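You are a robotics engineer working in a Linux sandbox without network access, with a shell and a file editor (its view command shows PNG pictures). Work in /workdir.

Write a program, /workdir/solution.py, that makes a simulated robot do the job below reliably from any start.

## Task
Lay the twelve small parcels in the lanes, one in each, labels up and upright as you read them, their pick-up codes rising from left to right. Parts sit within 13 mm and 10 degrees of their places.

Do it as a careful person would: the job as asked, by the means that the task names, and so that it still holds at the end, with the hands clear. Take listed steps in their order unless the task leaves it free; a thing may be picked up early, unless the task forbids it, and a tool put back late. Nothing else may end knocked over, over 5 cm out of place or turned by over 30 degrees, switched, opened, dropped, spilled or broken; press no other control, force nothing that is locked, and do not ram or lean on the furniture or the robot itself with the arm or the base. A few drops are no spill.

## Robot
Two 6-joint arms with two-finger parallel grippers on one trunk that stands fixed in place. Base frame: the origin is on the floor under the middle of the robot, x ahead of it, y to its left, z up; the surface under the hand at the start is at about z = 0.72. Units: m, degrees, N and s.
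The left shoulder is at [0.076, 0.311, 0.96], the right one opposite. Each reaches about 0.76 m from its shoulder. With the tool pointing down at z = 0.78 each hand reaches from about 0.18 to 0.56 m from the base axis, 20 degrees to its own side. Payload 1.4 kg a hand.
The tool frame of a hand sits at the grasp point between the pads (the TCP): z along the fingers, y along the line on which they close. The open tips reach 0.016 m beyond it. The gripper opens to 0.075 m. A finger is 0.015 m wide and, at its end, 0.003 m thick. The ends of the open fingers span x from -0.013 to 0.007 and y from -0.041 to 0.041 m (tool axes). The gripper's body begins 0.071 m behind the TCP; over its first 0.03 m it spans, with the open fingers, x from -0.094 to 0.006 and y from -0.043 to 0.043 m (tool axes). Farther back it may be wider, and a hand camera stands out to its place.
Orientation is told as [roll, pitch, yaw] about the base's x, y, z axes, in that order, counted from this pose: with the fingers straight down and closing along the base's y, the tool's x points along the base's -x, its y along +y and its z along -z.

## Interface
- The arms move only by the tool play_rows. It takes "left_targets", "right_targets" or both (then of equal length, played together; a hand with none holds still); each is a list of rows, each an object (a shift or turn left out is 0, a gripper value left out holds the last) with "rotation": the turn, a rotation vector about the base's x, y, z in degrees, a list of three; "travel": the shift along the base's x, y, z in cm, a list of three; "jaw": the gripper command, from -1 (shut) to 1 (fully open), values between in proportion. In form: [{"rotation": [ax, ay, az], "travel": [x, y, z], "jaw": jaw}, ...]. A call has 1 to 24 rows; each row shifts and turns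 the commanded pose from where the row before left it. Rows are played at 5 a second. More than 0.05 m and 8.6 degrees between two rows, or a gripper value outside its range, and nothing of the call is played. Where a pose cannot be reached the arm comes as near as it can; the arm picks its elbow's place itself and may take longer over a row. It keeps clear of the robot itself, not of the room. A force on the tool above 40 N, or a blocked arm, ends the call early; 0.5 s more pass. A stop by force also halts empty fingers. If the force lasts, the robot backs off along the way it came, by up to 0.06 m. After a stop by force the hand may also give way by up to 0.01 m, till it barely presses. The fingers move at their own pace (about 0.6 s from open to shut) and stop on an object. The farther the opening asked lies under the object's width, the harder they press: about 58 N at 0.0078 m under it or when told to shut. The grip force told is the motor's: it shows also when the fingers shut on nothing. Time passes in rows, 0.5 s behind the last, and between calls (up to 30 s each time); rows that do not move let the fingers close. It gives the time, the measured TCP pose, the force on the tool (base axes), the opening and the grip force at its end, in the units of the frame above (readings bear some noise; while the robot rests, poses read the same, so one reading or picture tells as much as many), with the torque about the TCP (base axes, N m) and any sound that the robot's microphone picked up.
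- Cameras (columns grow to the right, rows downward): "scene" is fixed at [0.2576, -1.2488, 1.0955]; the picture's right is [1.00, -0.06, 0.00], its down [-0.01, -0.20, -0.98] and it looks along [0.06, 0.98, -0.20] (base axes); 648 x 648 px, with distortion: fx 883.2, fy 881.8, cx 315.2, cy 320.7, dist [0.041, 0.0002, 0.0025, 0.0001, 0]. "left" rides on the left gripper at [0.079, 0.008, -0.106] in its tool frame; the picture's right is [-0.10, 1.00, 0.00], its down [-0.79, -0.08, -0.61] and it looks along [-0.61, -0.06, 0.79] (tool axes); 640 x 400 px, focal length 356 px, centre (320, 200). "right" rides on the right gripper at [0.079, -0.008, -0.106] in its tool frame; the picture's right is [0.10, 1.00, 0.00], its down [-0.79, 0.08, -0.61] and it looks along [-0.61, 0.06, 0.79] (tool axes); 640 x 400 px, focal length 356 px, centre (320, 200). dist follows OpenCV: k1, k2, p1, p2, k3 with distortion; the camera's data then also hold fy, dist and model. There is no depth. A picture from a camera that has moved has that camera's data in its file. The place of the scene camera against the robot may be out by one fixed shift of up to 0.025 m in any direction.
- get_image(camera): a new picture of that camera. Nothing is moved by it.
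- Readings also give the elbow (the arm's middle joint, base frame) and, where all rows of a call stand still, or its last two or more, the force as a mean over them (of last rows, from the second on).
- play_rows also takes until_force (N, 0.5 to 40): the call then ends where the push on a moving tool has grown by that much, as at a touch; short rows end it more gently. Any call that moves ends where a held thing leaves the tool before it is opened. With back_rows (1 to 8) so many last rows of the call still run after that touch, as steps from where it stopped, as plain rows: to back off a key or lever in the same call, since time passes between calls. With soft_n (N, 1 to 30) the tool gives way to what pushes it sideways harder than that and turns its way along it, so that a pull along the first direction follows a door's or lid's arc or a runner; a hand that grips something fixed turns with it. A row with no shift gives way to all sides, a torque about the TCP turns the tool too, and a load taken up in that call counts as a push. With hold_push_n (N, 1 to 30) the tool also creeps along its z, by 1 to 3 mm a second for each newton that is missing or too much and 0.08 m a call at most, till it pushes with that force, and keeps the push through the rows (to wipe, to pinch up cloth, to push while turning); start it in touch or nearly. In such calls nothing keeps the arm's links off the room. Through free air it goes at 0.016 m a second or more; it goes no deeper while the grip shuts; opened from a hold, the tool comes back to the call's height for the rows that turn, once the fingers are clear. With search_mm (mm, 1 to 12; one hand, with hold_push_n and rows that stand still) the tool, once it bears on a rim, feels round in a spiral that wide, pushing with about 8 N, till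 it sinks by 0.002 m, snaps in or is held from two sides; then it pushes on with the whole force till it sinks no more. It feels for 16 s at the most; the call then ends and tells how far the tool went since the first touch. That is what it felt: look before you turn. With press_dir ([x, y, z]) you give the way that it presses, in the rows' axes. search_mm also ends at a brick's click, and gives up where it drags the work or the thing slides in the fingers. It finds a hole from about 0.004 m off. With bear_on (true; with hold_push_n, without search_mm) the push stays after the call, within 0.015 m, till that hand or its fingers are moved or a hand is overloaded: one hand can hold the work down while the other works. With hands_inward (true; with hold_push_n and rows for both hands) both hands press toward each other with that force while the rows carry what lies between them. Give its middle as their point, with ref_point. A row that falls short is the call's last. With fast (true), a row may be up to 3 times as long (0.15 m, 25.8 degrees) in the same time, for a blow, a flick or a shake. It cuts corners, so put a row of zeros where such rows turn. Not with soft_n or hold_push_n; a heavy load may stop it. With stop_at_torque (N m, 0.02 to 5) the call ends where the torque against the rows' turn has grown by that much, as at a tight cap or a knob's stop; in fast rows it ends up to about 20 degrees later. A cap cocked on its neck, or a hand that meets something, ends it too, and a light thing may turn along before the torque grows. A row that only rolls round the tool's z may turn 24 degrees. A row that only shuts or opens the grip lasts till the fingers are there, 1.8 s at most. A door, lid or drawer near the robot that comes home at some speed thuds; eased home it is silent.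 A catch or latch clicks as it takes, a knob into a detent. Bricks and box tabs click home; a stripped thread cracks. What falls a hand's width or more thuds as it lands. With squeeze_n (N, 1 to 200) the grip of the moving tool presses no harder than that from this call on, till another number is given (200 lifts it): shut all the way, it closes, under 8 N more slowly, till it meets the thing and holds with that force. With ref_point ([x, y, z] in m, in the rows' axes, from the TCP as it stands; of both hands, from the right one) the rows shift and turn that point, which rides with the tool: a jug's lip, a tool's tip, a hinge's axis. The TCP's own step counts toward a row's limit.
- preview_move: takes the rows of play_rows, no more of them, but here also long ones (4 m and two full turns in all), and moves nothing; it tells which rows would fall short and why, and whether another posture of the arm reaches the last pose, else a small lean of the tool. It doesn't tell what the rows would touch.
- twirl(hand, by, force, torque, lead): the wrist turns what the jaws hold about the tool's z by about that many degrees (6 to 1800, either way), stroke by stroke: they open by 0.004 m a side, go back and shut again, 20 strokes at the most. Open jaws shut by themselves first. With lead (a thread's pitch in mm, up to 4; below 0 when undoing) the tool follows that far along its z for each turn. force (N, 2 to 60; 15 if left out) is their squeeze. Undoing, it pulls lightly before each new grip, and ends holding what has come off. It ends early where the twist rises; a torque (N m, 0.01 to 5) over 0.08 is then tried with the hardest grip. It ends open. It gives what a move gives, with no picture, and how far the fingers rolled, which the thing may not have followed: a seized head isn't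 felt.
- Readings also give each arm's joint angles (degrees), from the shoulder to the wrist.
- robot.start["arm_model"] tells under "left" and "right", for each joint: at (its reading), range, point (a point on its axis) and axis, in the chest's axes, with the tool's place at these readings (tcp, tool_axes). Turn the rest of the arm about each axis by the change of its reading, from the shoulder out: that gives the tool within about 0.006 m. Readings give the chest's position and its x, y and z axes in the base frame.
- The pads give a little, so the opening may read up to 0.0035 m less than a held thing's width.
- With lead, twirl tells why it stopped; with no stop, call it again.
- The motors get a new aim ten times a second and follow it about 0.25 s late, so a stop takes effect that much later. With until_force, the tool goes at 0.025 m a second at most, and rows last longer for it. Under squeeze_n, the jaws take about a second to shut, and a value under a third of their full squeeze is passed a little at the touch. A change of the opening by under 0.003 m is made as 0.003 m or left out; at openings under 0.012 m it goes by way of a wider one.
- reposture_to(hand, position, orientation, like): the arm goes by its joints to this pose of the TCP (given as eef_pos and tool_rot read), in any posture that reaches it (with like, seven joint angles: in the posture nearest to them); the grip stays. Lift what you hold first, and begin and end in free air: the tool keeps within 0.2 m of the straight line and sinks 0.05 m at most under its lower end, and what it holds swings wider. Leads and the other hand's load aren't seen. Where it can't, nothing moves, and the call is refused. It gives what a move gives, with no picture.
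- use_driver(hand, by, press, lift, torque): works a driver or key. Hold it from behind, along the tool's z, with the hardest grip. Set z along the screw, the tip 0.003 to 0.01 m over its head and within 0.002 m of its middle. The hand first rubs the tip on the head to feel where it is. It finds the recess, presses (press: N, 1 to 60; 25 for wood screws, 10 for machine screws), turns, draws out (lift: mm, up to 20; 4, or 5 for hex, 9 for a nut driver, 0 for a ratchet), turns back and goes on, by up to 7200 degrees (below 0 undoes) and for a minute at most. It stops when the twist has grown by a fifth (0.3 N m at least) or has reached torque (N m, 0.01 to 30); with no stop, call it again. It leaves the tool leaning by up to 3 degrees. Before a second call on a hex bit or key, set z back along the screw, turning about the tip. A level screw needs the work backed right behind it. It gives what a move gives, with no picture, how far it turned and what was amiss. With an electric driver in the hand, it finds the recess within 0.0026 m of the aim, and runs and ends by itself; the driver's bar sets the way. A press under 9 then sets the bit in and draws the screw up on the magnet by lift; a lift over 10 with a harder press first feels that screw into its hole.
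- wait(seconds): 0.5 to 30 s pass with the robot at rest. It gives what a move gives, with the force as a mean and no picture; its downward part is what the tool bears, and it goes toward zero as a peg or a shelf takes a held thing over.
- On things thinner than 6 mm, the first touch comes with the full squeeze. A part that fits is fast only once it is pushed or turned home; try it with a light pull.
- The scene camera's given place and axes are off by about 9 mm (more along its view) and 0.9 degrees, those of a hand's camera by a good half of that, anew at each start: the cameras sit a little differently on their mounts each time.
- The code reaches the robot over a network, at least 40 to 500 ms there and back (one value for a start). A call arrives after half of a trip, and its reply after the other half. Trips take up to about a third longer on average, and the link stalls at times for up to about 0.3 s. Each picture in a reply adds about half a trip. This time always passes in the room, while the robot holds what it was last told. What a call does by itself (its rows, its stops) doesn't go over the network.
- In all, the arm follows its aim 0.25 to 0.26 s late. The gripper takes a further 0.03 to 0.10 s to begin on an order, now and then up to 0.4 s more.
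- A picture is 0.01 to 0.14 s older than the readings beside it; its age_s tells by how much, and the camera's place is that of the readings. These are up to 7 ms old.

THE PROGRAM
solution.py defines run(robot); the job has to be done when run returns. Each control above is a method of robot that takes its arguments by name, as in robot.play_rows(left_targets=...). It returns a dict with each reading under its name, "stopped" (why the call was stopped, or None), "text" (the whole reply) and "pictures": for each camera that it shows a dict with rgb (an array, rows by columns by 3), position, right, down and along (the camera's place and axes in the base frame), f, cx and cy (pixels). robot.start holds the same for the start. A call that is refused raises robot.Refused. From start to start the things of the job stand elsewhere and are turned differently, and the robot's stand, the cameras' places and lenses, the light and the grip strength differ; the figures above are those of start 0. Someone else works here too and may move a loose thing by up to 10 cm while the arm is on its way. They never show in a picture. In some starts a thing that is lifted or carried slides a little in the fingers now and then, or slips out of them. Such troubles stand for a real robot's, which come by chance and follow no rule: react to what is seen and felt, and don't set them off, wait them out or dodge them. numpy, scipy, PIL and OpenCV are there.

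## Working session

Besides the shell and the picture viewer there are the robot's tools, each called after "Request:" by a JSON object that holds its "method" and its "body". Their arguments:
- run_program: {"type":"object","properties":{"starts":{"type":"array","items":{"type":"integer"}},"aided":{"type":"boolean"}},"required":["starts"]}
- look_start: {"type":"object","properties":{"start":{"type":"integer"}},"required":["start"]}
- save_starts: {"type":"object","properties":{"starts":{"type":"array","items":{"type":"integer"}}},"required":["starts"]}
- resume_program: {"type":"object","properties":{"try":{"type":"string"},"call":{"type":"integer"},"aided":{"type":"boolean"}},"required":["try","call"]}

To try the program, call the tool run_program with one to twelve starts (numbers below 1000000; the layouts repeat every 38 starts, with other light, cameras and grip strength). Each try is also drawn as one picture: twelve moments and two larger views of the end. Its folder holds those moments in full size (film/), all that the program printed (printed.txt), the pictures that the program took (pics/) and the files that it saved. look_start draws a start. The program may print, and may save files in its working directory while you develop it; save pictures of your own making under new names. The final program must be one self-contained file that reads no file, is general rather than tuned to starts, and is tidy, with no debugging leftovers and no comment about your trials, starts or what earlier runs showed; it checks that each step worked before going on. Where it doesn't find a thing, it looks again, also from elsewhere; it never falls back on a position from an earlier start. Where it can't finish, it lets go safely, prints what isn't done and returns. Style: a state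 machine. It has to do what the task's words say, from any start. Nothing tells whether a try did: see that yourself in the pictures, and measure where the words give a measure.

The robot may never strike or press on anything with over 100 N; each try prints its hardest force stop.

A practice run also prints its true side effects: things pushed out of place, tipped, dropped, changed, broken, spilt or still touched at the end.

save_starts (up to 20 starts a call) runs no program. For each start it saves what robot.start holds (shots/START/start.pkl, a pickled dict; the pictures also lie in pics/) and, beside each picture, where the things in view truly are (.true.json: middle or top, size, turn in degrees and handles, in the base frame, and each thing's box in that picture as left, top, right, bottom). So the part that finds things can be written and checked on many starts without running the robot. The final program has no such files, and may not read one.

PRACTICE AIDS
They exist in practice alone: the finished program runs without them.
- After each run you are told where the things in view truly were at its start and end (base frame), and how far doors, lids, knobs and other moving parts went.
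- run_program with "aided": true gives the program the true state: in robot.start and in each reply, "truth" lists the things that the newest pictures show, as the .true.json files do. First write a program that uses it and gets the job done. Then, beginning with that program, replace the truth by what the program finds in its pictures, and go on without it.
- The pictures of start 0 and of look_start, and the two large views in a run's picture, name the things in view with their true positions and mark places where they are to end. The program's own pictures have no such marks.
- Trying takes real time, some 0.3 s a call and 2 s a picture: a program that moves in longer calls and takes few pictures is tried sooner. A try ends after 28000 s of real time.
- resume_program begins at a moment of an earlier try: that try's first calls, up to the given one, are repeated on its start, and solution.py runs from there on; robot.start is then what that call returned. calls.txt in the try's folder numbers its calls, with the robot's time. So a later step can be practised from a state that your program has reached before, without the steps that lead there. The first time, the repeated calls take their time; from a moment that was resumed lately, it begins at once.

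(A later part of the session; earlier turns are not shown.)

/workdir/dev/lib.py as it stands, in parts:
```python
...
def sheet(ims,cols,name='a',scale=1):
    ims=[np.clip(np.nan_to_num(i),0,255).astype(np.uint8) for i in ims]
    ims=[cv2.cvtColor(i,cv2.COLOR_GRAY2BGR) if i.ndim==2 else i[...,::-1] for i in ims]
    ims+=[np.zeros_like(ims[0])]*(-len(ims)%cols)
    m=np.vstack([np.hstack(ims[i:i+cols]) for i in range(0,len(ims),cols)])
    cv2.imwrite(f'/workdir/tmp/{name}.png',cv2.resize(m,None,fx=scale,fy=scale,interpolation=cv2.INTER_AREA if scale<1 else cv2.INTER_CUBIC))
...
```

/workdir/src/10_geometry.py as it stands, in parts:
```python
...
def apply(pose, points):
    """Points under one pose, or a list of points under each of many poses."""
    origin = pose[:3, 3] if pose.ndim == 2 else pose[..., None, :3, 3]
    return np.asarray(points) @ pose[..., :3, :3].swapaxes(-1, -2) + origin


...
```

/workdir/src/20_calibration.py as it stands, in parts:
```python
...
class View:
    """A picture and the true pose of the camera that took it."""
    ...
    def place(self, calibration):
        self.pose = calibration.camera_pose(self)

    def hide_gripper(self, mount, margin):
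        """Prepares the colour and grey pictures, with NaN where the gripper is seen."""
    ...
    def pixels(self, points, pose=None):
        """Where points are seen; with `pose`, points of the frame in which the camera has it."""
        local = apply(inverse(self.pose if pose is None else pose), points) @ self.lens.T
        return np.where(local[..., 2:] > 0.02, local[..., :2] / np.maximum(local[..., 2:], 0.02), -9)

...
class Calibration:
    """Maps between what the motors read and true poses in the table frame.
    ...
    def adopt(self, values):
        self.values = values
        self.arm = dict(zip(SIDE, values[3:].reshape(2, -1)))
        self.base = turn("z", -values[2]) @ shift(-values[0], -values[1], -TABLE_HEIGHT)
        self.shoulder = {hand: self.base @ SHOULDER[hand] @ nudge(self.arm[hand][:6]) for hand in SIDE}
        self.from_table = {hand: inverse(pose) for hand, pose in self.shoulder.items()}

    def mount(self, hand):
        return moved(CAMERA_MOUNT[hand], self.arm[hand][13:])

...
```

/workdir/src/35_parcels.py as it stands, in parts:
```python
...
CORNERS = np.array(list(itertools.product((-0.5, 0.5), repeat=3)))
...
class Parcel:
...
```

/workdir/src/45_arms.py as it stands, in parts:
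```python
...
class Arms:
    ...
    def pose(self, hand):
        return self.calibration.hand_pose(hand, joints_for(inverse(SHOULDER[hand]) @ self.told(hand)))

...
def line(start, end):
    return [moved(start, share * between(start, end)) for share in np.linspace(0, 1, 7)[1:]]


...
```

```bash
cd /workdir && cat src/40_space.py src/45_arms.py src/50_planner.py
```

```text
# ----------------------------------------------------------------------------
# Free space: where a hand can be, and the ways between such poses
# ----------------------------------------------------------------------------

WIDEST = 0.075         # the gripper's opening
CARRY_HEIGHT = 0.115   # of the grasp point, with a parcel clear above all others

# Up a finger: z, its thickness there and how far it reaches along x.
FINGER_LEVELS = [(-0.016, 0.0030, 0.007), (-0.003, 0.0050, 0.018), (0.010, 0.0073, 0.030),
                 (0.022, 0.0120, 0.045), (0.034, 0.0175, 0.065), (0.048, 0.0240, 0.095)]
# Balls (x, y, z, radius) round the gripper's body, its camera and the wrist.
BODY_BALLS = np.array([[x, y, z, 0.012] for x in (-0.002, 0.090) for y in (-0.04, 0.04)
                       for z in (0.075, 0.100)] + [[-0.086, 0, 0.110, 0.024], [*WRIST_IN_HAND, 0.05]])
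WRIST_MOTOR = (0.076, -0.012, 0.036)  # ahead of the wrist, above it, radius; it does not roll


def block(xs, ys, zs):
    low, high = np.array([xs, ys, zs]).T
    return shift(*(low + high) / 2), high - low


def outside(box, points):
    """The distance of points from a box (pose, size), below zero inside it."""
    beyond = abs(apply(inverse(box[0]), points)) - box[1] / 2
    return np.linalg.norm(np.maximum(beyond, 0), axis=-1) + np.minimum(beyond.max(axis=-1), 0)


def hand_balls(gap):
    fingers = [[x, side * (gap / 2 + thickness), z, 0.0] for z, thickness, reach in FINGER_LEVELS
               for x in np.linspace(-0.007, reach, 3) for side in (1, -1)]
    return np.r_[fingers, BODY_BALLS]


class Space:
    """The furniture and some parcels, as the arms' obstacles."""

    def __init__(self, calibration, parcels):
        self.calibration = calibration
        stand, stand_size = block((-0.3, 0.155), (-0.45, 0.45), (0.0, 0.855))
        side_wall, side_wall_size = block((-1.0, 1.0), (0.68, 1.0), (0.0, 2.0))
        self.boxes = [(parcel.pose, parcel.size) for parcel in parcels] + [
            (calibration.base @ stand, stand_size), (calibration.base @ side_wall, side_wall_size),
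            block((WALL, 1.0), (-2.0, 2.0), (-1.0, 2.0)),
            block((TABLE_FRONT, WALL), (-TABLE_END, TABLE_END), (-0.1, 0.0)),
            block((-0.086, RACK_BACK), (-RACK_END, RACK_END), (0.0, 0.014)),
            block((0.065, RACK_BACK), (-RACK_END, RACK_END), (0.0, 0.027))]

    def room(self, hand, poses, gap, load=()):
        """For each pose, the degrees left to a joint's limit and the metres left to an obstacle."""
        joints = self.calibration.joints(hand, poses)
        turning, clearance = joint_room(joints), np.full(len(poses), -1.0)
        near, roll = poses[turning > 0], np.radians(joints[turning > 0, 5])
        balls = np.r_[hand_balls(gap), np.reshape(load, (-1, 4))]
        ahead, above, radius = WRIST_MOTOR
        motor = WRIST_IN_HAND + np.c_[ahead * np.cos(roll), -ahead * np.sin(roll), above + 0 * roll]
        middles = np.concatenate([apply(near, balls[:, :3]), apply(near, motor[:, None])], axis=1)
        least = np.ones(len(near))
        for box in self.boxes:
            close = outside(box, near[:, :3, 3]) < (0.13 if box[1].max() < 0.2 else 1.0)
            gaps = outside(box, middles[close]) - np.r_[balls[:, 3], radius]
            least[close] = np.minimum(least[close], gaps.min(axis=1))
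        clearance[turning > 0] = least
        return turning, clearance

    def arcs(self, hand, start, end):
        """Ways from pose to pose: straight, as the joints would go, and both with a rise."""
        first, last = self.calibration.joints(hand, np.array([start, end]))
        shares = np.linspace(0, 1, 21)[:, None]
        swung = np.array([self.calibration.hand_pose(hand, q) for q in first + shares * (last - first)])
        straight = swung.copy()
        straight[:, :3, 3] = start[:3, 3] + shares * (end - start)[:3, 3]
        for rise, way in itertools.product((0.0, 0.04, 0.09), (straight, swung)):
            yield np.array([shift(z=rise * math.sin(math.pi * share) ** 0.5) @ pose
                            for share, pose in zip(shares[:-1, 0], way)] + [end])

    def way(self, hand, start, end, gap, load=()):
        """The first of the arcs that keeps well clear, or else the clearest."""
        ways = []
        for way in self.arcs(hand, start, end):
            clearance = self.room(hand, way, gap, load)[1]
            if clearance.min() >= min(0.015, clearance[0] - 0.002, clearance[-1] - 0.002) > 0:
                return way
            ways.append((clearance[1:-1].min(), way))
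        return max(ways, key=lambda entry: entry[0])[1]

    def viewpoint(self, hand, target, yaw=0.0, pitch=0.0, roll=0.0, distance=0.21):
        """A pose near the one asked for from which the hand's camera sees a point, or None."""
        poses, costs = [], []
        for swing, lean, ray, farther in itertools.product(
                (0, -25, 25, -50, 50), range(-42, 19, 6), (21, 28, 35), (0.0, 0.04, 0.08)):
            attitude = turn("z", yaw + swing) @ turn("y", pitch + lean) @ turn("x", roll)
            poses.append(shift(*target) @ attitude @ turn("y", -ray) @ shift(z=distance + farther)
                         @ turn("y", ray) @ shift(*-CAMERA_MOUNT[hand][:3, 3]))
            costs.append(abs(swing) + abs(lean) + 2 * (ray - 21) + 200 * farther)
        poses = np.array(poses)
        turning, clearance = self.room(hand, poses, WIDEST)
        fits = (turning > 4) & (clearance > 0.015) & (poses[:, 2, 3] > CARRY_HEIGHT - 0.015)
        return poses[fits][np.argmin(np.array(costs)[fits])] if fits.any() else None
# ----------------------------------------------------------------------------
# Moving the arms and looking
# ----------------------------------------------------------------------------

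SQUEEZE = 25.0
ROW_TURN, ROWS_A_CALL = 7.5, 24
BRISK, SLOW = 0.035, 0.010   # metres a row


class Stopped(Exception):
    """A move ended early."""


class Arms:
    """Both arms, steered by true poses in the table frame."""

    def __init__(self, robot):
        self.robot, self.reading, self.calibration = robot, robot.start, Calibration()

    def told(self, hand):
        roll, pitch, yaw = self.reading[hand + "_tool_rot"]
        return (shift(*self.reading[hand + "_eef_pos"])
                @ turn("z", yaw) @ turn("y", pitch) @ turn("x", roll))

    def pose(self, hand):
        return self.calibration.hand_pose(hand, joints_for(inverse(SHOULDER[hand]) @ self.told(hand)))

    def gap(self, hand):
        return self.reading[hand + "_finger_gap"]

    def rows(self, hand, legs, stride):
        """Rows of even length along each leg, a list of poses, starting where the hand is."""
        rows, last = [], self.told(hand)
        for leg in legs:
            aims = [last] + [SHOULDER[hand] @ forward(q)
                             for q in self.calibration.joints(hand, np.array(leg))]
            steps = np.array([between(*pair) for pair in itertools.pairwise(aims)])
            lengths = np.maximum(np.linalg.norm(steps[:, :3], axis=1) / stride,
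                                 np.linalg.norm(steps[:, 3:], axis=1) / ROW_TURN) + 1e-6
            marks = np.r_[0, lengths.cumsum()]
            for mark in np.linspace(0, marks[-1], math.ceil(marks[-1]) + 1)[1:]:
                index = np.searchsorted(marks, mark) - 1
                aim = moved(aims[index], steps[index] * (mark - marks[index]) / lengths[index])
                step, last = between(last, aim), aim
                rows.append({"travel": (100 * step[:3]).tolist(), "rotation": step[3:].tolist()})
        return rows

    def play(self, rows, **options):
        """Plays {hand: rows}, the shorter list held at its end."""
        count = max(map(len, rows.values()))
        rows = {hand: own + [{}] * (count - len(own)) for hand, own in rows.items()}
        for first in range(0, count, ROWS_A_CALL):
            self.reading = self.robot.play_rows(
                **{hand + "_targets": own[first:first + ROWS_A_CALL] for hand, own in rows.items()},
                **options)
            if self.reading["stopped"]:
                raise Stopped(self.reading["stopped"])

    def move(self, hand, *legs, stride=BRISK, gap=None, **options):
        rows = self.rows(hand, legs, stride)
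        if gap is not None:
            rows[0]["jaw"] = jaw_for(gap)
        self.play({hand: rows}, **options)

    def settle(self, hand, pose, within=0.0012):
        """Makes up for the arm's friction, by which it rests a little off its aim."""
        for _ in range(4):
            distance, angle = apart(self.pose(hand), pose)
            if distance < within and angle < 1.0:
                return
            self.move(hand, [pose], stride=SLOW)

    def set_gap(self, hand, gap):
        self.play({hand: [{"jaw": jaw_for(gap)}]}, squeeze_n=SQUEEZE)

    def look(self, hand):
        view = View(hand, self.robot.get_image(camera=hand)["pictures"][hand], self.gap(hand))
        view.place(self.calibration)
        view.hide_gripper(self.calibration.mount(hand), 6)
        return view


def jaw_for(gap):
    return float(np.clip(2 * gap / WIDEST - 1, -1, 1))


def line(start, end):
    return [moved(start, share * between(start, end)) for share in np.linspace(0, 1, 7)[1:]]


def raised(pose, height=CARRY_HEIGHT):
    return shift(z=max(0.0, height - pose[2, 3])) @ pose
# ----------------------------------------------------------------------------
# Planning: which grip, and by way of which resting places
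#
# A seat is the pose on the floor under a lying parcel's middle. A wrist cannot
# make a half turn and neither arm reaches all lanes, so some parcels are set
# down on the way and taken anew.
# ----------------------------------------------------------------------------

LEAST_PLAY = 0.0035    # between a parcel and each open finger
GRIP_OFFSET = 0.025
STAND_OFF = 0.08       # from where a hand looks at a parcel held out to it


@dataclass(frozen=True)
class Grip:
    hand: str
    facing: int     # the hand's turn on the parcel
    offset: float   # from the parcel's middle along the hand's x
    pitch: int

    def over_seat(self, parcel):
        height = max(0.027, parcel.size[2] - 0.010)
        return turn("z", self.facing) @ shift(self.offset, 0, height) @ turn("y", self.pitch)


GRIPS = [Grip(hand, facing, offset, pitch) for facing in (0, 180) for hand in SIDE
         for offset in (0.0, -GRIP_OFFSET, GRIP_OFFSET) for pitch in (12, 0, -10, -18, -26, -34)]
TABLE_SEATS = np.array([shift(x, y) @ turn("z", angle) for x in np.arange(-0.245, -0.14, 0.02)
                        for y in np.arange(-0.48, 0.49, 0.024) for angle in range(0, 180, 15)])
OUTLINE = np.array([[x, y, 0.5] for x in np.linspace(-0.5, 0.5, 7) for y in (-0.5, 0, 0.5)])


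def lane_seat(lane):
    return shift(0, lane_y(lane), LANE_FLOOR)


def grip_costs(space, parcel, seats):
    """What each grip (columns) costs at each seat (rows); infinite where it cannot be had."""
    costs, gap = np.full((len(seats), len(GRIPS)), np.inf), parcel.size[1] + 2 * LEAST_PLAY
    for column, grip in enumerate(GRIPS):
        poses = seats @ grip.over_seat(parcel)
        turning, clearance = space.room(grip.hand, poses, gap)
        poses[:, 2, 3] = CARRY_HEIGHT
        turning = np.minimum(turning, joint_room(space.calibration.joints(grip.hand, poses)))
        cost = (0.5 + abs(grip.pitch + 5) / 300 + abs(grip.offset) * 5
                + 0.04 * np.maximum(12 - turning, 0) + 60 * np.maximum(0.008 - clearance, 0))
        costs[:, column] = np.where((turning > 2.5) & (clearance > -0.002), cost, np.inf)
    return costs


def seat_clearance(parcel, seats, others):
    """How far the parcel would lie from the nearest other one at each seat."""
    outline = apply(seats, OUTLINE * [*parcel.size[:2], 0.03])
    return np.min([np.ones(len(seats))] + [outside((other.pose, other.size), outline).min(axis=1)
                                           for other in others], axis=0)


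def resting_seats(space, parcel, others):
    """The free seats on the table and in the lanes, both ways round, and the grips' costs there."""
    outline = apply(TABLE_SEATS, OUTLINE * parcel.size)
    on_table = ((outline[..., 0] > TABLE_FRONT + 0.006) & (outline[..., 0] < RACK_FRONT - 0.008)
                & (abs(outline[..., 1]) < TABLE_END - 0.01)).all(axis=1)
    seats = np.r_[TABLE_SEATS[on_table], [lane_seat(lane) for lane in range(LANES)]]
    clearance = seat_clearance(parcel, seats, others)
    seats, clearance = seats[clearance > 0.010], clearance[clearance > 0.010]
    costs = grip_costs(space, parcel, seats)
    costs += (10 * np.maximum(0.03 - clearance, 0) + 0.3 * (seats[:, 2, 3] > 0))[:, None]
    return np.r_[seats, seats @ turn("z", 180)], np.r_[costs, np.roll(costs, len(GRIPS) // 2, axis=1)]


def routes(calibration, parcel, others, lane, rests):
    """For each grip: the cost of bringing a parcel so held to its lane, and where to lay it next.

    With `rests` it may be set down on the way; if its lane is taken, it has to be.
    """
    goal, space = lane_seat(lane), Space(calibration, others)
    taken = seat_clearance(parcel, goal[None], others)[0] < 0.004
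    beside = [other for other in others if seat_clearance(parcel, goal[None], [other])[0] >= 0.004]
    final = grip_costs(Space(calibration, beside), parcel, goal[None])[0]
    costs, nexts = final + (np.inf if taken else 0), np.tile(goal, (len(GRIPS), 1, 1))
    if rests:
        seats, at_rest = resting_seats(space, parcel, others)
        detour = 0.2 * sum(np.linalg.norm((seats - end)[:, :2, 3], axis=1) for end in (parcel.pose, goal))
        onward = final
        for _ in range(3):
            by_seat = at_rest + (np.minimum((at_rest + onward).min(axis=1), 20) + detour)[:, None]
            onward = np.minimum(final, by_seat.min(axis=0, initial=np.inf))
        better = by_seat.min(axis=0, initial=np.inf) < costs
        if better.any():
            costs[better], nexts[better] = by_seat.min(axis=0)[better], seats[by_seat.argmin(axis=0)[better]]
    return costs, nexts


def meeting(space, parcel, giving, taking):
    """The poses of two hands that hold a parcel between them from opposite faces, or None."""
    middles = np.array([shift(x, y, z) for z in np.arange(0.15, 0.27, 0.02)
                        for x in np.arange(-0.26, -0.02, 0.02) for y in np.arange(-0.18, 0.09, 0.03)])
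    poses, ease = [], np.full(len(middles), 8.0)
    for grip in (giving, taking):
        poses.append(middles @ turn("x", -90 * SIDE[grip.hand]) @ shift(z=-parcel.size[2] / 2)
                     @ turn("z", grip.facing) @ grip.over_seat(parcel))
        for back in (0.0, STAND_OFF):
            turning, clearance = space.room(grip.hand, poses[-1] @ shift(z=back), WIDEST)
            ease = np.minimum(ease, np.where(clearance > 0.03, turning, -1))
    best = np.argmax(np.where(ease > 3, ease - 50 * middles[:, 2, 3] - 10 * middles[:, 0, 3], -99))
    return (poses[0][best], poses[1][best]) if ease[best] > 3 else None


def next_move(calibration, parcels, waiting, lane_of):
    """The cheapest useful move: parcel, grip and seat (None for one to be turned over), or None."""
    def others(parcel):
        return [other for other in parcels if other is not parcel]

    picks = {parcel: grip_costs(Space(calibration, others(parcel)), parcel, parcel.seat[None])[0]
             for parcel in waiting}
    turnovers = [(cost, parcel, grip, None) for parcel in waiting if not parcel.face_up
                 for cost, grip in zip(picks[parcel], GRIPS) if grip.offset > 0 and cost < np.inf]
    if turnovers:
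        return min(turnovers, key=lambda move: move[0])[1:]
    upright = [parcel for parcel in waiting if parcel.face_up and picks[parcel].min() < np.inf]
    free = [parcel for parcel in upright
            if seat_clearance(parcel, lane_seat(lane_of(parcel))[None], others(parcel))[0] >= 0.004]
    in_the_way = [parcel for parcel in upright if parcel not in free and parcel.pose[0, 3] > -0.12]
    for group, rests in ((free, False), (free, True), (in_the_way, True)):
        moves = []
        for parcel in group:
            costs, seats = routes(calibration, parcel, others(parcel), lane_of(parcel), rests)
            best = np.argmin(picks[parcel] + costs)
            moves.append((picks[parcel][best] + costs[best], parcel, GRIPS[best], seats[best]))
            if rests and moves[-1][0] < 2.7:
                break
        if moves and min(move[0] for move in moves) < np.inf:
            return min(moves, key=lambda move: move[0])[1:]
    return None
```

```bash
cd /workdir && cat src/60_job.py; cat dev/debug.py dev/build.py dev/lib.py
```

```text
# ----------------------------------------------------------------------------
# The job, as a state machine
# ----------------------------------------------------------------------------

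# Survey stations of the left hand, mirrored for the right one: the point looked at (x, y),
# the hand's yaw, pitch and roll, and the camera's distance.
STATIONS = [(-0.14, 0.45, -40, 12, 0, 0.28), (-0.09, 0.38, -20, 0, 0, 0.28), (0.06, 0.38, 0, 12, 0, 0.28),
            (-0.10, 0.38, 55, 0, 0, 0.30), (-0.18, 0.32, 40, 12, 0, 0.28), (-0.25, 0.32, 0, 12, 0, 0.31),
            (-0.15, 0.32, -20, 18, 0, 0.31), (-0.02, 0.30, 0, -25, 0, 0.28), (-0.10, 0.22, 0, 5, -22, 0.32),
            (-0.21, 0.23, 40, 18, 0, 0.31), (-0.23, 0.19, 0, 12, 0, 0.31), (0.04, 0.13, 0, 0, 0, 0.28),
            (0.00, 0.08, -40, 18, 0, 0.31), (-0.10, 0.08, -65, -5, 0, 0.29)]
PEERING_GAP = 0.013    # fingers this close hide little of a picture
PAD_GIVE = 0.002
RESTING = np.array([0.005, 0.005, 0.0005, 1.5, 1.5, 8.0])   # a label of known height
HELD = np.array([0.008, 0.001, 0.005, 1.0, 8.0, 1.5])       # a label between the fingers


class State(enum.Enum):
    ORIENT = enum.auto()
    SURVEY = enum.auto()
    CHOOSE = enum.auto()
    INSPECT = enum.auto()
    PICK_UP = enum.auto()
    HAND_OVER = enum.auto()
    SET_DOWN = enum.auto()
    CHECK = enum.auto()
    RECOVER = enum.auto()
    FINISH = enum.auto()


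class Job:
    def __init__(self, robot):
        self.arms = Arms(robot)
        self.start_views = [View(hand, robot.start["pictures"][hand], self.arms.gap(hand)) for hand in SIDE]
        self.calibrated = False
        self.parcels = []
        self.surveyed = False     # nothing has been touched since the last survey
        self.parcel = self.grip = self.seat = None   # the move in hand
        self.hold = None          # the held parcel's pose in the hand
        self.visits = collections.Counter()

    def run(self):
        state = State.ORIENT
        while state is not State.FINISH:
            self.visits[state] += 1
            if self.visits[State.SURVEY] > 8 or self.visits[State.CHOOSE] > 70:
                break
            note(self, state.name)
            try:
                state = getattr(self, state.name.lower())()
            except Stopped as stop:
                print(f"Stopped in {state.name}: {stop}")
                state = State.RECOVER
        self.finish()

    # -- helpers --

    @property
    def others(self):
        return [parcel for parcel in self.parcels if parcel is not self.parcel]

    def space(self, parcels=None):
        return Space(self.arms.calibration, self.parcels if parcels is None else parcels)

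    def rest_pose(self, hand):
        return self.arms.calibration.base @ shift(0.29, 0.44 * SIDE[hand], 0.95)

    def way(self, hand, pose):
        """The legs by which a hand goes up, if it is low, and across to a pose."""
        here, gap = self.arms.pose(hand), self.arms.gap(hand)
        if self.hold is not None and hand == self.grip.hand:
            load = np.c_[apply(self.hold, CORNERS * self.parcel.size), np.zeros(8)]
            across = self.space(self.others).way(hand, raised(here), pose, gap, load)
        else:
            across = self.space().way(hand, raised(here), pose, gap)
        return [line(here, raised(here)), across] if here[2, 3] < CARRY_HEIGHT - 0.02 else [across[1:]]

    def go(self, hand, pose, gap=None):
        self.arms.move(hand, *self.way(hand, pose), gap=gap)

    def go_both(self, poses, gap):
        rows = {hand: self.arms.rows(hand, self.way(hand, pose), BRISK) for hand, pose in poses.items()}
        for own in rows.values():
            own[0]["jaw"] = jaw_for(gap)
        self.arms.play(rows)

    def park(self, hand):
        if apart(self.arms.pose(hand), self.rest_pose(hand))[0] > 0.03:
            self.go(hand, self.rest_pose(hand))

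    def lane_of(self, parcel):
        """Its rank among the codes read so far."""
        return sum(other.code is not None and other.code < parcel.code for other in self.parcels)

    def in_place(self, parcel):
        if parcel.code is None or not parcel.face_up:
            return False
        off = between(lane_seat(self.lane_of(parcel)), parcel.seat)
        return abs(off[0]) < 0.007 and abs(off[1]) < 0.006 and abs(off[2]) < 0.006 and abs(off[5]) < 5

    def look_at(self, hand, parcel, yaw, gap=None):
        """Takes a picture of a lying parcel; returns it, or None if the hand cannot."""
        target = (parcel.pose @ parcel.label if parcel.face_up else parcel.pose)[:3, 3]
        pose = self.space().viewpoint(hand, target, yaw, distance=0.21 if parcel.face_up else 0.28)
        if pose is None:
            return None
        self.go(hand, pose, gap)
        return self.arms.look(hand)

    def follow(self, view):
        """Brings the parcels' poses up to date; tells whether all that should be in view are."""
        for parcel in self.parcels:
            guess = parcel.pose @ parcel.label
            if not parcel.face_up and parcel is self.parcel:
                pose, _, share = fit_box({view: brown(view)}, parcel.pose, parcel.size, 0.0001)
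                note(self, 'box', share, between(parcel.pose, pose) * MM)
                if share < 0.5:
                    return False
                parcel.pose = pose
            elif parcel.face_up and (parcel is self.parcel or label_patch(view, guess, 2.6) is not None):
                label = follow_label(view, parcel.code, guess, RESTING)
                if label is None:
                    note(self, 'missing', parcel.code)
                    return False
                if parcel is self.parcel or apart(levelled(label), guess)[0] > 0.004:
                    note(self, 'label', parcel.code, between(guess, label) * MM)
                    parcel.pose = levelled(label) @ inverse(parcel.label)
        return True

    def holds(self, hand):
        return self.arms.gap(hand) > self.parcel.size[1] - 0.012

    # -- states --

    def orient(self):
        """Finds the rack roughly."""
        for x, pitch in ((0.27, 0), (0.33, 0), (0.27, 15), (0.36, -12)):
            self.arms.play({hand: self.arms.rows(hand, [line(
                self.arms.pose(hand), shift(x, 0.28 * side, 0.28) @ turn("y", pitch))], BRISK)
                for hand, side in SIDE.items()})
            views = [self.arms.look(hand) for hand in SIDE]
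            rack = locate_rack(views)
            if rack is not None:
                self.start_views += views
                self.arms.calibration = Calibration(*rack)
                return State.SURVEY
        return State.FINISH

    def survey(self):
        """Sweeps both cameras over the table and finds all parcels."""
        self.parcel, views = None, []
        aside = 0.02 * ((self.visits[State.SURVEY] % 3) - 1)
        self.go_both({hand: self.rest_pose(hand) for hand in SIDE}, PEERING_GAP)
        for stations in zip(STATIONS, reversed(STATIONS)):
            poses = {hand: self.space().viewpoint(hand, (x + aside / 2, side * y + aside, 0.035),
                                                  side * yaw, pitch, side * roll, distance)
                     for (hand, side), (x, y, yaw, pitch, roll, distance) in zip(SIDE.items(), stations)}
            poses = {hand: pose for hand, pose in poses.items() if pose is not None}
            if poses:
                self.go_both(poses, PEERING_GAP)
                views += [self.arms.look(hand) for hand in poses]
        if not self.calibrated:
            self.calibrated = self.arms.calibration.fit(views + self.start_views)
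            note(self, 'calibration', self.calibrated, self.arms.calibration.values)
            if not self.calibrated:
                self.arms.calibration = Calibration()
                return State.ORIENT
            for view in views:
                view.hide_gripper(self.arms.calibration.mount(view.hand), 6)
        self.go_both({hand: self.rest_pose(hand) for hand in SIDE}, PEERING_GAP)
        known, self.parcels = {parcel.code: parcel for parcel in self.parcels}, find_parcels(views)
        doubtful = [parcel for parcel in self.parcels if parcel.sightings == 1]
        for parcel in doubtful:
            hand = "left" if parcel.pose[1, 3] > self.arms.calibration.base[1, 3] else "right"
            views += filter(None, [self.look_at(hand, parcel, yaw) for yaw in (-25, 25)])
            self.park(hand)
        if doubtful:
            self.parcels = find_parcels(views)
        for parcel in self.parcels:
            if parcel.code is not None and parcel.code in known:
                label = parcel.pose @ parcel.label
                parcel.size, parcel.carton = known[parcel.code].size, known[parcel.code].carton
                parcel.pose = label @ inverse(parcel.label)
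        note(self, 'parcels', *[(p.code, p.sightings, (p.pose[:3, 3] * 1e3).round(1).tolist(), round(heading(p.pose), 1), (p.size * 1e3).round().tolist()) for p in self.parcels])
        self.surveyed = True
        return State.CHOOSE if len(self.parcels) == LANES else State.SURVEY

    def choose(self):
        """Picks the next move: unread parcels are turned over first, as the order depends on them."""
        waiting = [parcel for parcel in self.parcels if not self.in_place(parcel)]
        if not waiting:
            return State.FINISH if self.surveyed else State.SURVEY
        move = next_move(self.arms.calibration, self.parcels, waiting, self.lane_of)
        if move is None:
            return State.FINISH if self.surveyed else State.SURVEY
        self.parcel, self.grip, self.seat = move
        note(self, 'move', self.parcel.code, self.grip, self.seat is not None and (self.seat[:3, 3].round(3), round(heading(self.seat))))
        return State.INSPECT

    def inspect(self):
        """Looks at the parcel from close by: it may have been moved."""
        hand, before = self.grip.hand, self.parcel.pose
        self.park(other_hand(hand))
        yaw = heading(self.parcel.seat @ self.grip.over_seat(self.parcel))
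        view = self.look_at(hand, self.parcel, yaw, WIDEST)
        if view is None or not self.follow(view):
            return State.SURVEY
        distance, angle = apart(before, self.parcel.pose)
        return State.PICK_UP if distance < 0.005 and angle < 4 else State.CHOOSE

    def pick_up(self):
        arms, hand, parcel = self.arms, self.grip.hand, self.parcel
        grasp = parcel.seat @ self.grip.over_seat(parcel)
        gap = parcel.size[1] + 2 * LEAST_PLAY
        spare = self.space(self.others).room(hand, grasp[None], gap)[1][0] - 0.002
        above = shift(z=parcel.size[2] + 0.028 - self.grip.over_seat(parcel)[2, 3]) @ grasp
        self.surveyed = False
        arms.move(hand, *self.way(hand, raised(grasp, CARRY_HEIGHT - 0.01)), [above],
                  gap=gap + 2 * np.clip(spare, 0, 0.005))
        note(self, 'above', between(above, arms.pose(hand)) * MM)
        arms.settle(hand, above)
        arms.move(hand, line(above, grasp), stride=SLOW, until_force=20)
        note(self, 'down', between(grasp, arms.pose(hand)) * MM, arms.gap(hand))
        arms.settle(hand, grasp, 0.0025)
        arms.set_gap(hand, 0.0)
        note(self, 'shut', between(grasp, arms.pose(hand)) * MM, arms.gap(hand), arms.reading[hand + '_gripper_force'])
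        if not self.holds(hand):
            return State.RECOVER
        parcel.size[1] = arms.gap(hand) + PAD_GIVE
        self.hold = squared(inverse(arms.pose(hand)) @ parcel.pose)
        arms.move(hand, line(grasp, raised(grasp)), stride=2 * SLOW)
        if not self.holds(hand):
            return State.RECOVER
        return State.SET_DOWN if parcel.face_up else State.HAND_OVER

    def hand_over(self):
        """Turns a parcel label up: the other hand takes it by the opposite face."""
        arms, parcel, giver = self.arms, self.parcel, self.grip.hand
        taker, space = other_hand(giver), self.space(self.others)
        taking = Grip(taker, 0, -GRIP_OFFSET, -18)
        giving_pose, taking_pose = meeting(space, parcel, self.grip, taking)
        self.go(giver, giving_pose)
        self.go(taker, taking_pose @ shift(z=STAND_OFF), WIDEST)
        parcel.pose = arms.pose(giver) @ self.hold
        if not self.holds(giver):
            return State.RECOVER
        labels = spot_labels(arms.look(taker), parcel.pose @ shift(z=parcel.size[2] / 2), (0.18, 0.12))
        note(self, 'read', [(l, c, between(parcel.pose @ parcel.label, p) * MM) for l, c, p in labels])
        if labels:
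            _, parcel.code, label = max(labels, key=lambda found: found[0])
            parcel.pose = label @ inverse(parcel.label)
        facing = 0 if parcel.pose[:3, 0] @ taking_pose[:3, 0] > 0 else 180
        taking = Grip(taker, facing, taking.offset, taking.pitch)
        grasp = parcel.pose @ shift(z=-parcel.size[2] / 2) @ taking.over_seat(parcel)
        note(self, 'grasp', between(taking_pose, grasp) * MM)
        arms.move(taker, line(arms.pose(taker), grasp @ shift(z=0.04)), line(grasp @ shift(z=0.04), grasp),
                  stride=SLOW, until_force=20)
        arms.settle(taker, grasp, 0.002)
        arms.set_gap(taker, 0.0)
        note(self, 'taken', between(grasp, arms.pose(taker)) * MM, arms.gap(taker), arms.gap(giver))
        if not self.holds(taker):
            return State.RECOVER
        self.grip, self.hold = taking, squared(inverse(arms.pose(taker)) @ parcel.pose)
        arms.set_gap(giver, WIDEST)
        arms.move(giver, line(arms.pose(giver), giving_pose @ shift(z=STAND_OFF)), stride=2 * SLOW)
        self.parcels = self.others
        self.park(giver)
        self.parcels.append(parcel)
        costs, seats = routes(arms.calibration, parcel, self.others, self.lane_of(parcel), rests=True)
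        self.seat = seats[GRIPS.index(taking)]
        note(self, 'onward', costs[GRIPS.index(taking)], self.seat[:3, 3], heading(self.seat))
        return State.SET_DOWN

    def set_down(self):
        arms, hand, parcel = self.arms, self.grip.hand, self.parcel
        lying = self.seat @ shift(z=parcel.size[2] / 2)
        self.go(hand, raised(lying @ inverse(self.hold)))
        if not self.holds(hand):
            return State.RECOVER
        expected = arms.pose(hand) @ self.hold @ parcel.label
        label = follow_label(arms.look(hand), parcel.code, expected, HELD)
        note(self, 'held', label is not None and between(np.eye(4), inverse(expected) @ label) * MM, arms.gap(hand))
        release = shift(z=0.001) @ lying @ inverse(self.hold)
        above = shift(z=0.018) @ release
        arms.move(hand, line(arms.pose(hand), above), stride=1.5 * SLOW)
        note(self, 'above', between(above, arms.pose(hand)) * MM)
        arms.settle(hand, above)
        arms.move(hand, line(above, release), stride=SLOW, until_force=20)
        note(self, 'down', between(release, arms.pose(hand)) * MM, arms.reading[hand + '_contact_force'])
        arms.set_gap(hand, parcel.size[1] + 2 * LEAST_PLAY)
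        parcel.pose, self.hold = lying, None
        here = arms.pose(hand)
        arms.move(hand, line(here, raised(here, CARRY_HEIGHT - 0.01)), stride=1.5 * SLOW)
        return State.CHECK

    def check(self):
        """Sees where the parcel has come to lie."""
        view = self.look_at(self.grip.hand, self.parcel, heading(self.arms.pose(self.grip.hand)), WIDEST)
        return State.CHOOSE if view is not None and self.follow(view) else State.SURVEY

    def recover(self):
        return State.FINISH

    def finish(self):
        self.hold = None
        for hand in SIDE:
            self.park(hand)
        print("Not in place:", [parcel.code for parcel in self.parcels if not self.in_place(parcel)])


def other_hand(hand):
    return "left" if hand == "right" else "right"


def squared(hold):
    """A parcel's pose in the hand once the fingers have centred it and turned it square."""
    across = np.array([0.0, np.sign(hold[1, 1]), 0.0])
    along = hold[:3, 0] * [1, 0, 1] / np.linalg.norm(hold[::2, 0][:2])
    pose = shift(hold[0, 3], 0, hold[2, 3])
    pose[:3, :3] = np.c_[along, across, np.cross(along, across)]
    return pose


def run(robot):
    Job(robot).run()


# DEBUG
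import pickle, time
MM = np.array([1e3, 1e3, 1e3, 1, 1, 1])
np.set_printoptions(precision=1, suppress=True, linewidth=250)
_T0 = time.time(); _LOG = open('notes.txt', 'w'); _PICS = []; _CALLS = [0]
def note(job, *a):
    with np.printoptions(precision=3 if a[0] in ('calibration', 'move', 'onward') else 1):
        print('%4d %4.0f %6.1f' % (_CALLS[0], time.time() - _T0, job.arms.reading.get('t', 0)), *[round(float(x), 4) if isinstance(x, (float, np.floating)) else x for x in a], file=_LOG, flush=True)
    if a[0] in ('INSPECT', 'SURVEY', 'PICK_UP'):
        pickle.dump(dict(values=job.arms.calibration.values, guess=job.arms.calibration.guess, parcels=[(p.pose, p.size, p.carton, p.code) for p in job.parcels]), open('state_%04d.pkl' % _CALLS[0], 'wb'))
class _Spy:
    def __init__(s, r): s._r = r; s.start = r.start; s.Refused = r.Refused
    def __getattr__(s, n):
        def call(**k):
            _CALLS[0] += 1
            r = getattr(s._r, n)(**k)
            if n == 'get_image':
                p = dict(r['pictures'][k['camera']]); p['rgb'] = cv2.imencode('.png', p['rgb'])[1]
                with open('views.pkl', 'ab') as f: pickle.dump((_CALLS[0], k['camera'], p, s.last[k['camera'] + '_finger_gap']), f)
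            else:
                s.last = r
                odd = [l for l in r['text'].split('\n') if any(w in l for w in ('reach', 'sound', 'short', 'thud', 'left the', 'stopp'))]
                if odd: print('   !', _CALLS[0], odd, file=_LOG, flush=True)
            return r
        return call
def run(robot):
    Job(_Spy(robot)).run()
import glob,sys,re
src='\n\n'.join(open(f).read().strip('\n')+'\n' for f in sorted(glob.glob('/workdir/src/[0-9]*.py')))
if 'final' in sys.argv:
    src=re.sub(r'(?m)^ *note\(.*\n','',src)
else: src+=open('/workdir/dev/debug.py').read()
open('/workdir/solution.py','w').write(src);compile(src,'s','exec');print(len(src.split('\n')),'lines')
import glob,pickle,sys,time
for _f in sorted(glob.glob('/workdir/src/[1-9]*.py')): exec(compile(open(_f).read(),_f,'exec'))
np.set_printoptions(precision=2,suppress=True,linewidth=220)
def load_views(run):
    L=pickle.load(open(f'/workdir/runs/{run}/log.pkl','rb'))
    V=[View(e['h'],e['pic'],e['read'][e['h']+'_finger_gap']) for e in L]
    for v,e in zip(V,L): v.tag=e['tag']
    return V
def sheet(ims,cols,name='a',scale=1):
    ims=[np.clip(np.nan_to_num(i),0,255).astype(np.uint8) for i in ims]
    ims=[cv2.cvtColor(i,cv2.COLOR_GRAY2BGR) if i.ndim==2 else i[...,::-1] for i in ims]
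    ims+=[np.zeros_like(ims[0])]*(-len(ims)%cols)
    m=np.vstack([np.hstack(ims[i:i+cols]) for i in range(0,len(ims),cols)])
    cv2.imwrite(f'/workdir/tmp/{name}.png',cv2.resize(m,None,fx=scale,fy=scale,interpolation=cv2.INTER_AREA if scale<1 else cv2.INTER_CUBIC))
def load_cal(run):
    V=[v for v in load_views(run) if v.tag!='first']+start_views(run)
    vals,guess,sl=pickle.load(open(f'/workdir/runs/{run}/cal.pkl','rb'))
    C=Calibration(*guess[:2]);C.adopt(vals)
    for v,s in zip(V,sl):
        v.slack=s;v.place(C);v.hide_gripper(C.mount(v.hand),10)
    return C,V

def start_views(run):
    S=pickle.load(open(f'/workdir/shots/{run.split("start")[1]}/start.pkl','rb'))
    return [View(h,S['pictures'][h],S[h+'_finger_gap']) for h in SIDE]
import json
RACKS={24:(.47,0),7:(.57,.05),9:(.62,0),26:(.57,.15),28:(.47,-.05),35:(.47,.05)}
def truth(k):
    d=json.load(open(f'/workdir/shots/{k}/pics/000_scene.true.json'));X,Y=RACKS[k%38];out=[]
    for t in d['things']:
        c=t['centre'];out.append(dict(x=c[0]-X,y=c[1]-Y,top=t['foot_top_z'][1]-.72,yaw=wrap(t['yaw']+90),size=t['size'],down=t['tilt']>90))
    return out
def grid(w,h,step):
    a,b=np.meshgrid((np.arange(w)-(w-1)/2)*step,(np.arange(h)-(h-1)/2)*step)
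    return np.dstack([-b,-a,0*a])
```

```bash
cd /workdir && ls runs/008_start24 | head -50 && cat runs/008_start24/notes.txt | cut -c1-260
```

```text
calls.txt
film
film.png
notes.txt
pics
printed.txt
solution.py
state_0003.pkl
state_0047.pkl
state_0049.pkl
state_0075.pkl
state_0078.pkl
state_0105.pkl
state_0107.pkl
state_0156.pkl
state_0158.pkl
state_0176.pkl
state_0178.pkl
state_0227.pkl
state_0229.pkl
state_0273.pkl
state_0275.pkl
state_0324.pkl
state_0326.pkl
state_0370.pkl
state_0372.pkl
state_0416.pkl
state_0418.pkl
state_0436.pkl
state_0490.pkl
views.pkl
   0    0    0.0 ORIENT
   3    7    2.1 SURVEY
  46  106   52.5 calibration True [ 0.469 -0.006 -0.7   -0.006 -0.002  0.003 -0.084 -0.611 -0.753  1.205 -0.443 -1.663 -0.03  -2.515 -1.466 -0.684 -0.005 -0.     0.001  0.009  0.626  0.048  0.007  0.002 -0.003  0.211 -0.847 -0.49   1.42  -0.793  3.198 -0.468  
  0.002  0.003 -0.005 -0.24   0.084  0.095]
  47  140   65.8 parcels ((7, 3, 4, 0), 5, [-204.5, -289.0, 17.4], -176.5, [116.0, 52.0, 35.0]) ((7, 0, 1, 2), 4, [-151.6, -183.3, 17.3], -4.9, [124.0, 56.0, 35.0]) ((7, 0, 2, 1), 4, [-0.3, -180.6, 30.4], -0.7, [116.0, 52.0, 37.0]) ((7, 1, 2, 0), 4, [-225.3, 4
  47  140   65.8 CHOOSE
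  47  141   65.8 move None Grip(hand='left', facing=180, offset=0.025, pitch=0) False
  47  141   65.8 INSPECT
  49  161   91.7 box 1.0 [ 2.2  0.1 -0.   0.  -0.   0.3]
  49  161   91.7 PICK_UP
  50  163   94.5 above [-0.2 -1.2  0.6  0.2 -0.2 -0.2]
  54  169   99.8 down [ 0.5 -0.6  2.9 -0.3 -0.6 -0.1] 0.0679
  56  172  102.8 shut [-1.1 -0.3 -0.9  0.3  0.1 -0.1] 0.0514 20.7
  57  175  104.7 HAND_OVER
  60  189  113.1 read [(np.float64(0.9282392859458923), (7, 1, 0, 2), array([ -71.4,   -0.3,    0.5,    4.4, -179.9,    0.2]))]
  60  189  113.1 grasp [ 3.8  3.3  1.3 -0.1  0.4  1.8]
  63  203  121.6 taken [ 0.3  0.3 -1.5  0.1  0.2  0.1] 0.0514 0.0514
  66  214  129.2 onward 2.0791 [-0.145 -0.456  0.   ] -105.0
  66  214  129.2 SET_DOWN
  68  224  134.2 held False 0.0514
  69  226  136.8 above [ 1.2  0.8  1.4 -0.   0.1 -0.2]
  71  231  139.6 down [ 0.6  0.6 -1.2  0.1 -0.   0.4] [-0.4, 0.7, -0.6]
  73  234  143.0 CHECK
  75  238  144.5 label (7, 1, 0, 2) [-0.1 -1.4 -0.3  1.7  0.1  0.2]
  75  238  144.5 CHOOSE
  75  239  144.5 move None Grip(hand='left', facing=180, offset=0.025, pitch=0) False
  75  239  144.5 INSPECT
  78  250  154.3 box 0.6562 [-2.7  0.5 -0.   0.   0.   1. ]
  78  250  154.3 PICK_UP
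  79  252  156.8 above [ 2.7 -2.2  0.1 -0.2 -0.1  0.2]
  84  258  163.7 down [ 0.2  0.   1.7  0.   0.1 -0.1] 0.0633
  85  261  165.6 shut [-0.4  0.3 -1.1  0.1  0.2  0. ] 0.0497 22.7
  86  263  167.4 HAND_OVER
  89  277  175.5 read [(np.float64(0.9325845241546631), (7, 2, 0, 8), array([-70.8,   0.8,   1.2,  -3. , 179.9,  -0.3]))]
  89  277  175.5 grasp [ 6.2 -0.8  3.7 -0.1  0.7  1. ]
  92  288  184.1 taken [ 1.1  0.7 -1.7 -0.5  0.5  0. ] 0.0497 0.0497
  95  300  191.9 onward 0.6683 [ 0.    -0.108  0.012] 0.0
  95  300  191.9 SET_DOWN
  97  308  195.8 held False 0.0497
  98  311  198.1 above [ 1.2 -1.2  1.1  0.1 -0.  -0.1]
 101  315  201.9 down [-1.  -0.5  0.7 -0.  -0.1  0.1] [-1.1, 0.1, 0.8]
 103  318  204.9 CHECK
 105  322  206.4 label (7, 2, 0, 8) [-2.6 -0.6 -0.4  0.1  1.   0.6]
 105  322  206.4 CHOOSE
 105  324  206.4 move (7, 3, 0, 4) Grip(hand='right', facing=0, offset=0.0, pitch=-18) (array([ 0.   , -0.252,  0.012]), 0)
 105  324  206.4 INSPECT
 107  329  210.6 missing (7, 3, 0, 4)
 107  329  210.6 SURVEY
 156  453  289.9 parcels ((7, 3, 4, 0), 4, [-204.6, -289.0, 16.5], -176.4, [116.0, 52.0, 35.0]) ((7, 0, 1, 2), 5, [-151.7, -183.3, 16.2], -5.0, [124.0, 56.0, 35.0]) ((7, 0, 2, 1), 3, [-0.7, -181.1, 31.0], -0.8, [116.0, 52.0, 37.0]) ((7, 2, 0, 8), 2, [-3.6, -11
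 156  453  289.9 CHOOSE
 156  454  289.9 move (7, 1, 0, 2) Grip(hand='right', facing=0, offset=0.0, pitch=-34) (array([0.   , 0.108, 0.012]), 0)
 156  454  289.9 INSPECT
 158  463  297.3 label (7, 1, 0, 2) [ 1.  -0.8 -0.4  1.7 -0.1  0.1]
 158  463  297.3 PICK_UP
 159  465  300.4 above [ 0.1 -2.9  1.1  0.  -0.3 -0.7]
 163  472  306.0 down [ 0.4 -0.4 -0.4 -0.2 -0.2  0. ] 0.0707
 164  475  308.1 shut [-0.3 -0.3 -0.8 -0.2 -0.1  0.1] 0.0514 21.7
 165  479  309.9 SET_DOWN
 167  490  314.4 held False 0.0514
 168  493  316.7 above [-0.5  0.3  1.2 -0.1  0.4  0. ]
 172  504  321.8 down [ 2.3  1.9  9.8  0.9 -0.6 -0. ] [-1.5, 0.1, 0.1]
 174  508  325.0 CHECK
 176  512  326.5 label (7, 1, 0, 2) [12.1  8.1  0.5  1.  -1.4 -0.7]
 176  512  326.5 label (7, 3, 0, 4) [ 8.6  4.2  0.5 -0.4 -1.7 -0.9]
 176  512  326.5 CHOOSE
 176  513  326.5 move (7, 3, 0, 4) Grip(hand='right', facing=0, offset=0.0, pitch=-18) (array([ 0.   , -0.252,  0.012]), 0)
 176  513  326.5 INSPECT
 178  521  330.0 label (7, 1, 0, 2) [-8.3 -4.2 -0.2 -0.3  0.7 -0.2]
 178  521  330.0 missing (7, 3, 0, 4)
 178  521  330.0 SURVEY
 227  655  409.7 parcels ((7, 3, 4, 0), 5, [-204.5, -289.1, 17.5], -176.6, [116.0, 52.0, 35.0]) ((7, 0, 1, 2), 4, [-151.7, -183.3, 16.7], -5.0, [124.0, 56.0, 35.0]) ((7, 2, 0, 8), 3, [-2.2, -109.1, 31.3], 0.1, [117.0, 52.0, 43.0]) ((7, 0, 2, 1), 2, [-0.8, -181
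 227  655  409.7 CHOOSE
 227  656  409.7 move (7, 3, 0, 4) Grip(hand='right', facing=0, offset=0.0, pitch=-18) (array([ 0.   , -0.252,  0.012]), 0)
 227  656  409.7 INSPECT
 229  666  417.0 label (7, 1, 0, 2) [11.8 12.6  0.8  3.6 -2.9  0.8]
 229  666  417.0 missing (7, 3, 0, 4)
 229  666  417.0 SURVEY
 273  769  472.7 parcels ((7, 3, 4, 0), 5, [-204.6, -288.9, 17.1], -176.5, [116.0, 52.0, 35.0]) ((7, 0, 1, 2), 4, [-151.8, -183.2, 16.4], -5.0, [124.0, 56.0, 35.0]) ((7, 2, 0, 8), 2, [-3.2, -106.7, 31.4], 0.5, [117.0, 52.0, 43.0]) ((7, 0, 2, 1), 3, [-0.5, -180
 273  769  472.7 CHOOSE
 273  770  472.7 move (7, 3, 0, 4) Grip(hand='right', facing=0, offset=0.0, pitch=-18) (array([ 0.   , -0.252,  0.012]), 0)
 273  770  472.7 INSPECT
 275  792  493.4 label (7, 1, 0, 2) [19.5 18.7  0.9  4.7 -4.2  0.8]
 275  792  493.4 missing (7, 3, 0, 4)
 275  792  493.4 SURVEY
 324  919  572.5 parcels ((7, 3, 4, 0), 4, [-204.7, -289.0, 16.5], -176.4, [116.0, 52.0, 35.0]) ((7, 2, 0, 8), 2, [-1.1, -106.0, 28.2], 0.7, [117.0, 52.0, 43.0]) ((7, 0, 1, 2), 5, [-151.7, -183.0, 16.2], -5.0, [124.0, 56.0, 35.0]) ((7, 0, 2, 1), 3, [-0.9, -181
 324  919  572.5 CHOOSE
 324  920  572.5 move (7, 3, 0, 4) Grip(hand='right', facing=0, offset=0.0, pitch=-18) (array([ 0.   , -0.252,  0.012]), 0)
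 324  920  572.5 INSPECT
 326  927  579.7 label (7, 1, 0, 2) [14.7 14.6  0.8  3.9 -3.2  1. ]
 326  927  579.7 missing (7, 3, 0, 4)
 326  927  579.7 SURVEY
 370 1015  635.9 parcels ((7, 3, 4, 0), 5, [-204.6, -289.0, 17.1], -176.7, [116.0, 52.0, 35.0]) ((7, 0, 1, 2), 4, [-151.6, -182.8, 15.9], -5.0, [124.0, 56.0, 35.0]) ((7, 2, 0, 8), 3, [-2.2, -108.5, 31.1], 0.1, [117.0, 52.0, 43.0]) ((7, 0, 2, 1), 2, [-0.4, -181
 370 1015  635.9 CHOOSE
 370 1016  635.9 move (7, 3, 0, 4) Grip(hand='right', facing=0, offset=0.0, pitch=-18) (array([ 0.   , -0.252,  0.012]), 0)
 370 1016  635.9 INSPECT
 372 1032  656.2 label (7, 1, 0, 2) [ 3.9  4.8  0.1  0.9 -0.3  0.5]
 372 1032  656.2 missing (7, 3, 0, 4)
 372 1032  656.2 SURVEY
 416 1116  712.6 parcels ((7, 3, 4, 0), 5, [-204.4, -288.7, 16.3], -176.5, [116.0, 52.0, 35.0]) ((7, 0, 1, 2), 4, [-151.7, -183.3, 16.5], -5.0, [124.0, 56.0, 35.0]) ((7, 0, 2, 1), 3, [-0.0, -181.1, 30.7], -0.7, [116.0, 52.0, 37.0]) ((7, 2, 0, 8), 3, [-1.5, -10
 416 1116  712.6 CHOOSE
 416 1117  712.6 move (7, 0, 1, 2) Grip(hand='left', facing=0, offset=0.0, pitch=-26) (array([0.   , 0.396, 0.012]), 0)
 416 1117  712.6 INSPECT
 418 1137  733.4 label (7, 0, 1, 2) [-1.4  0.8 -0.2 -0.4  1.8  0.6]
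 418 1137  733.4 PICK_UP
 419 1139  735.9 above [-0.1 -1.8  3.8 -0.8  0.1  0.1]
 424 1147  742.8 down [ 1.6 -1.9  8.  -0.6 -0.5  0. ] 0.0745
 426 1151  746.2 shut [-0.5  0.4 -3.6  0.2  0.3  0. ] 0.0518 20.7
 427 1154  748.1 SET_DOWN
 429 1162  752.5 held False 0.0518
 430 1166  755.0 above [ 0.6 -1.6  1.7 -0.1 -0.3 -0.2]
 432 1171  757.6 down [ 0.5  0.2  1.1  0.1 -0.4 -0.1] [0.4, -0.3, 0.0]
 434 1174  760.9 CHECK
 436 1176  762.4 missing (7, 0, 1, 2)
 436 1176  762.4 SURVEY
 490 1308  850.6 parcels ((7, 3, 4, 0), 4, [-204.8, -289.0, 16.9], -176.4, [116.0, 52.0, 35.0]) ((7, 2, 0, 8), 2, [-2.9, -106.6, 31.1], 0.6, [117.0, 52.0, 43.0]) ((7, 0, 2, 1), 3, [-1.1, -181.2, 31.6], -0.9, [116.0, 52.0, 37.0]) ((7, 1, 2, 0), 4, [-225.0, 454.
 490 1308  850.6 CHOOSE
 490 1309  850.6 move (7, 3, 0, 4) Grip(hand='right', facing=0, offset=0.0, pitch=-18) (array([ 0.   , -0.252,  0.012]), 0)
 490 1309  850.6 INSPECT
 492 1317  858.8 missing (7, 1, 0, 2)
```

```bash
cd /workdir && cat >> dev/lib.py <<'EOF'
def run_views(run):
    out={}
    with open(f'/workdir/runs/{run}/views.pkl','rb') as f:
        while True:
            try: n,h,p,g=pickle.load(f)
            except EOFError: break
            out[n]=(h,p,g)
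    return out
def run_state(run,n):
    fs=[f for f in sorted(glob.glob(f'/workdir/runs/{run}/state_*.pkl')) if int(f[-8:-4])<=n]
    S=pickle.load(open(fs[-1],'rb'));C=Calibration(*S['guess'][:2]);C.adopt(S['values'])
    return C,[Parcel(*p) for p in S['parcels']]
def get_view(VV,n,C,margin=6):
    h,p,g=VV[n];p=dict(p);p['rgb']=cv2.imdecode(p['rgb'],1);v=View(h,p,g);v.place(C);v.hide_gripper(C.mount(h),margin);return v
def overlay(v,P):
    im=v.rgb.copy();im[np.isnan(v.grey)]//=2
    for p in P:
        c=v.pixels(apply(p.pose,CORNERS*p.size)).astype(int)
        for i,j in itertools.combinations(range(8),2):
            if bin(i^j).count('1')==1 and (c[[i,j]]!=-9).all(): cv2.line(im,tuple(c[i].tolist()),tuple(c[j].tolist()),(0,255,0),1)
        if p.face_up:
            c=v.pixels(apply(p.pose@p.label,np.array([[1,1,0],[1,-1,0],[-1,-1,0],[-1,1,0]])*[.0145,.021,0])).astype(np.int32)
            cv2.polylines(im,[c],True,(255,0,255),1)
    return im
EOF
cat > dev/t_fol.py <<'EOF'
exec(open('/workdir/dev/lib.py').read())
run='008_start24';VV=run_views(run);ims=[]
for n,m in ((68,49),(97,78),(107,105),(176,176),(229,227),(436,436)):
    C,P=run_state(run,m);v=get_view(VV,n,C);ims.append(overlay(v,P))
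sheet(ims,2)
EOF
python dev/t_fol.py
```

```text
(no output)
```

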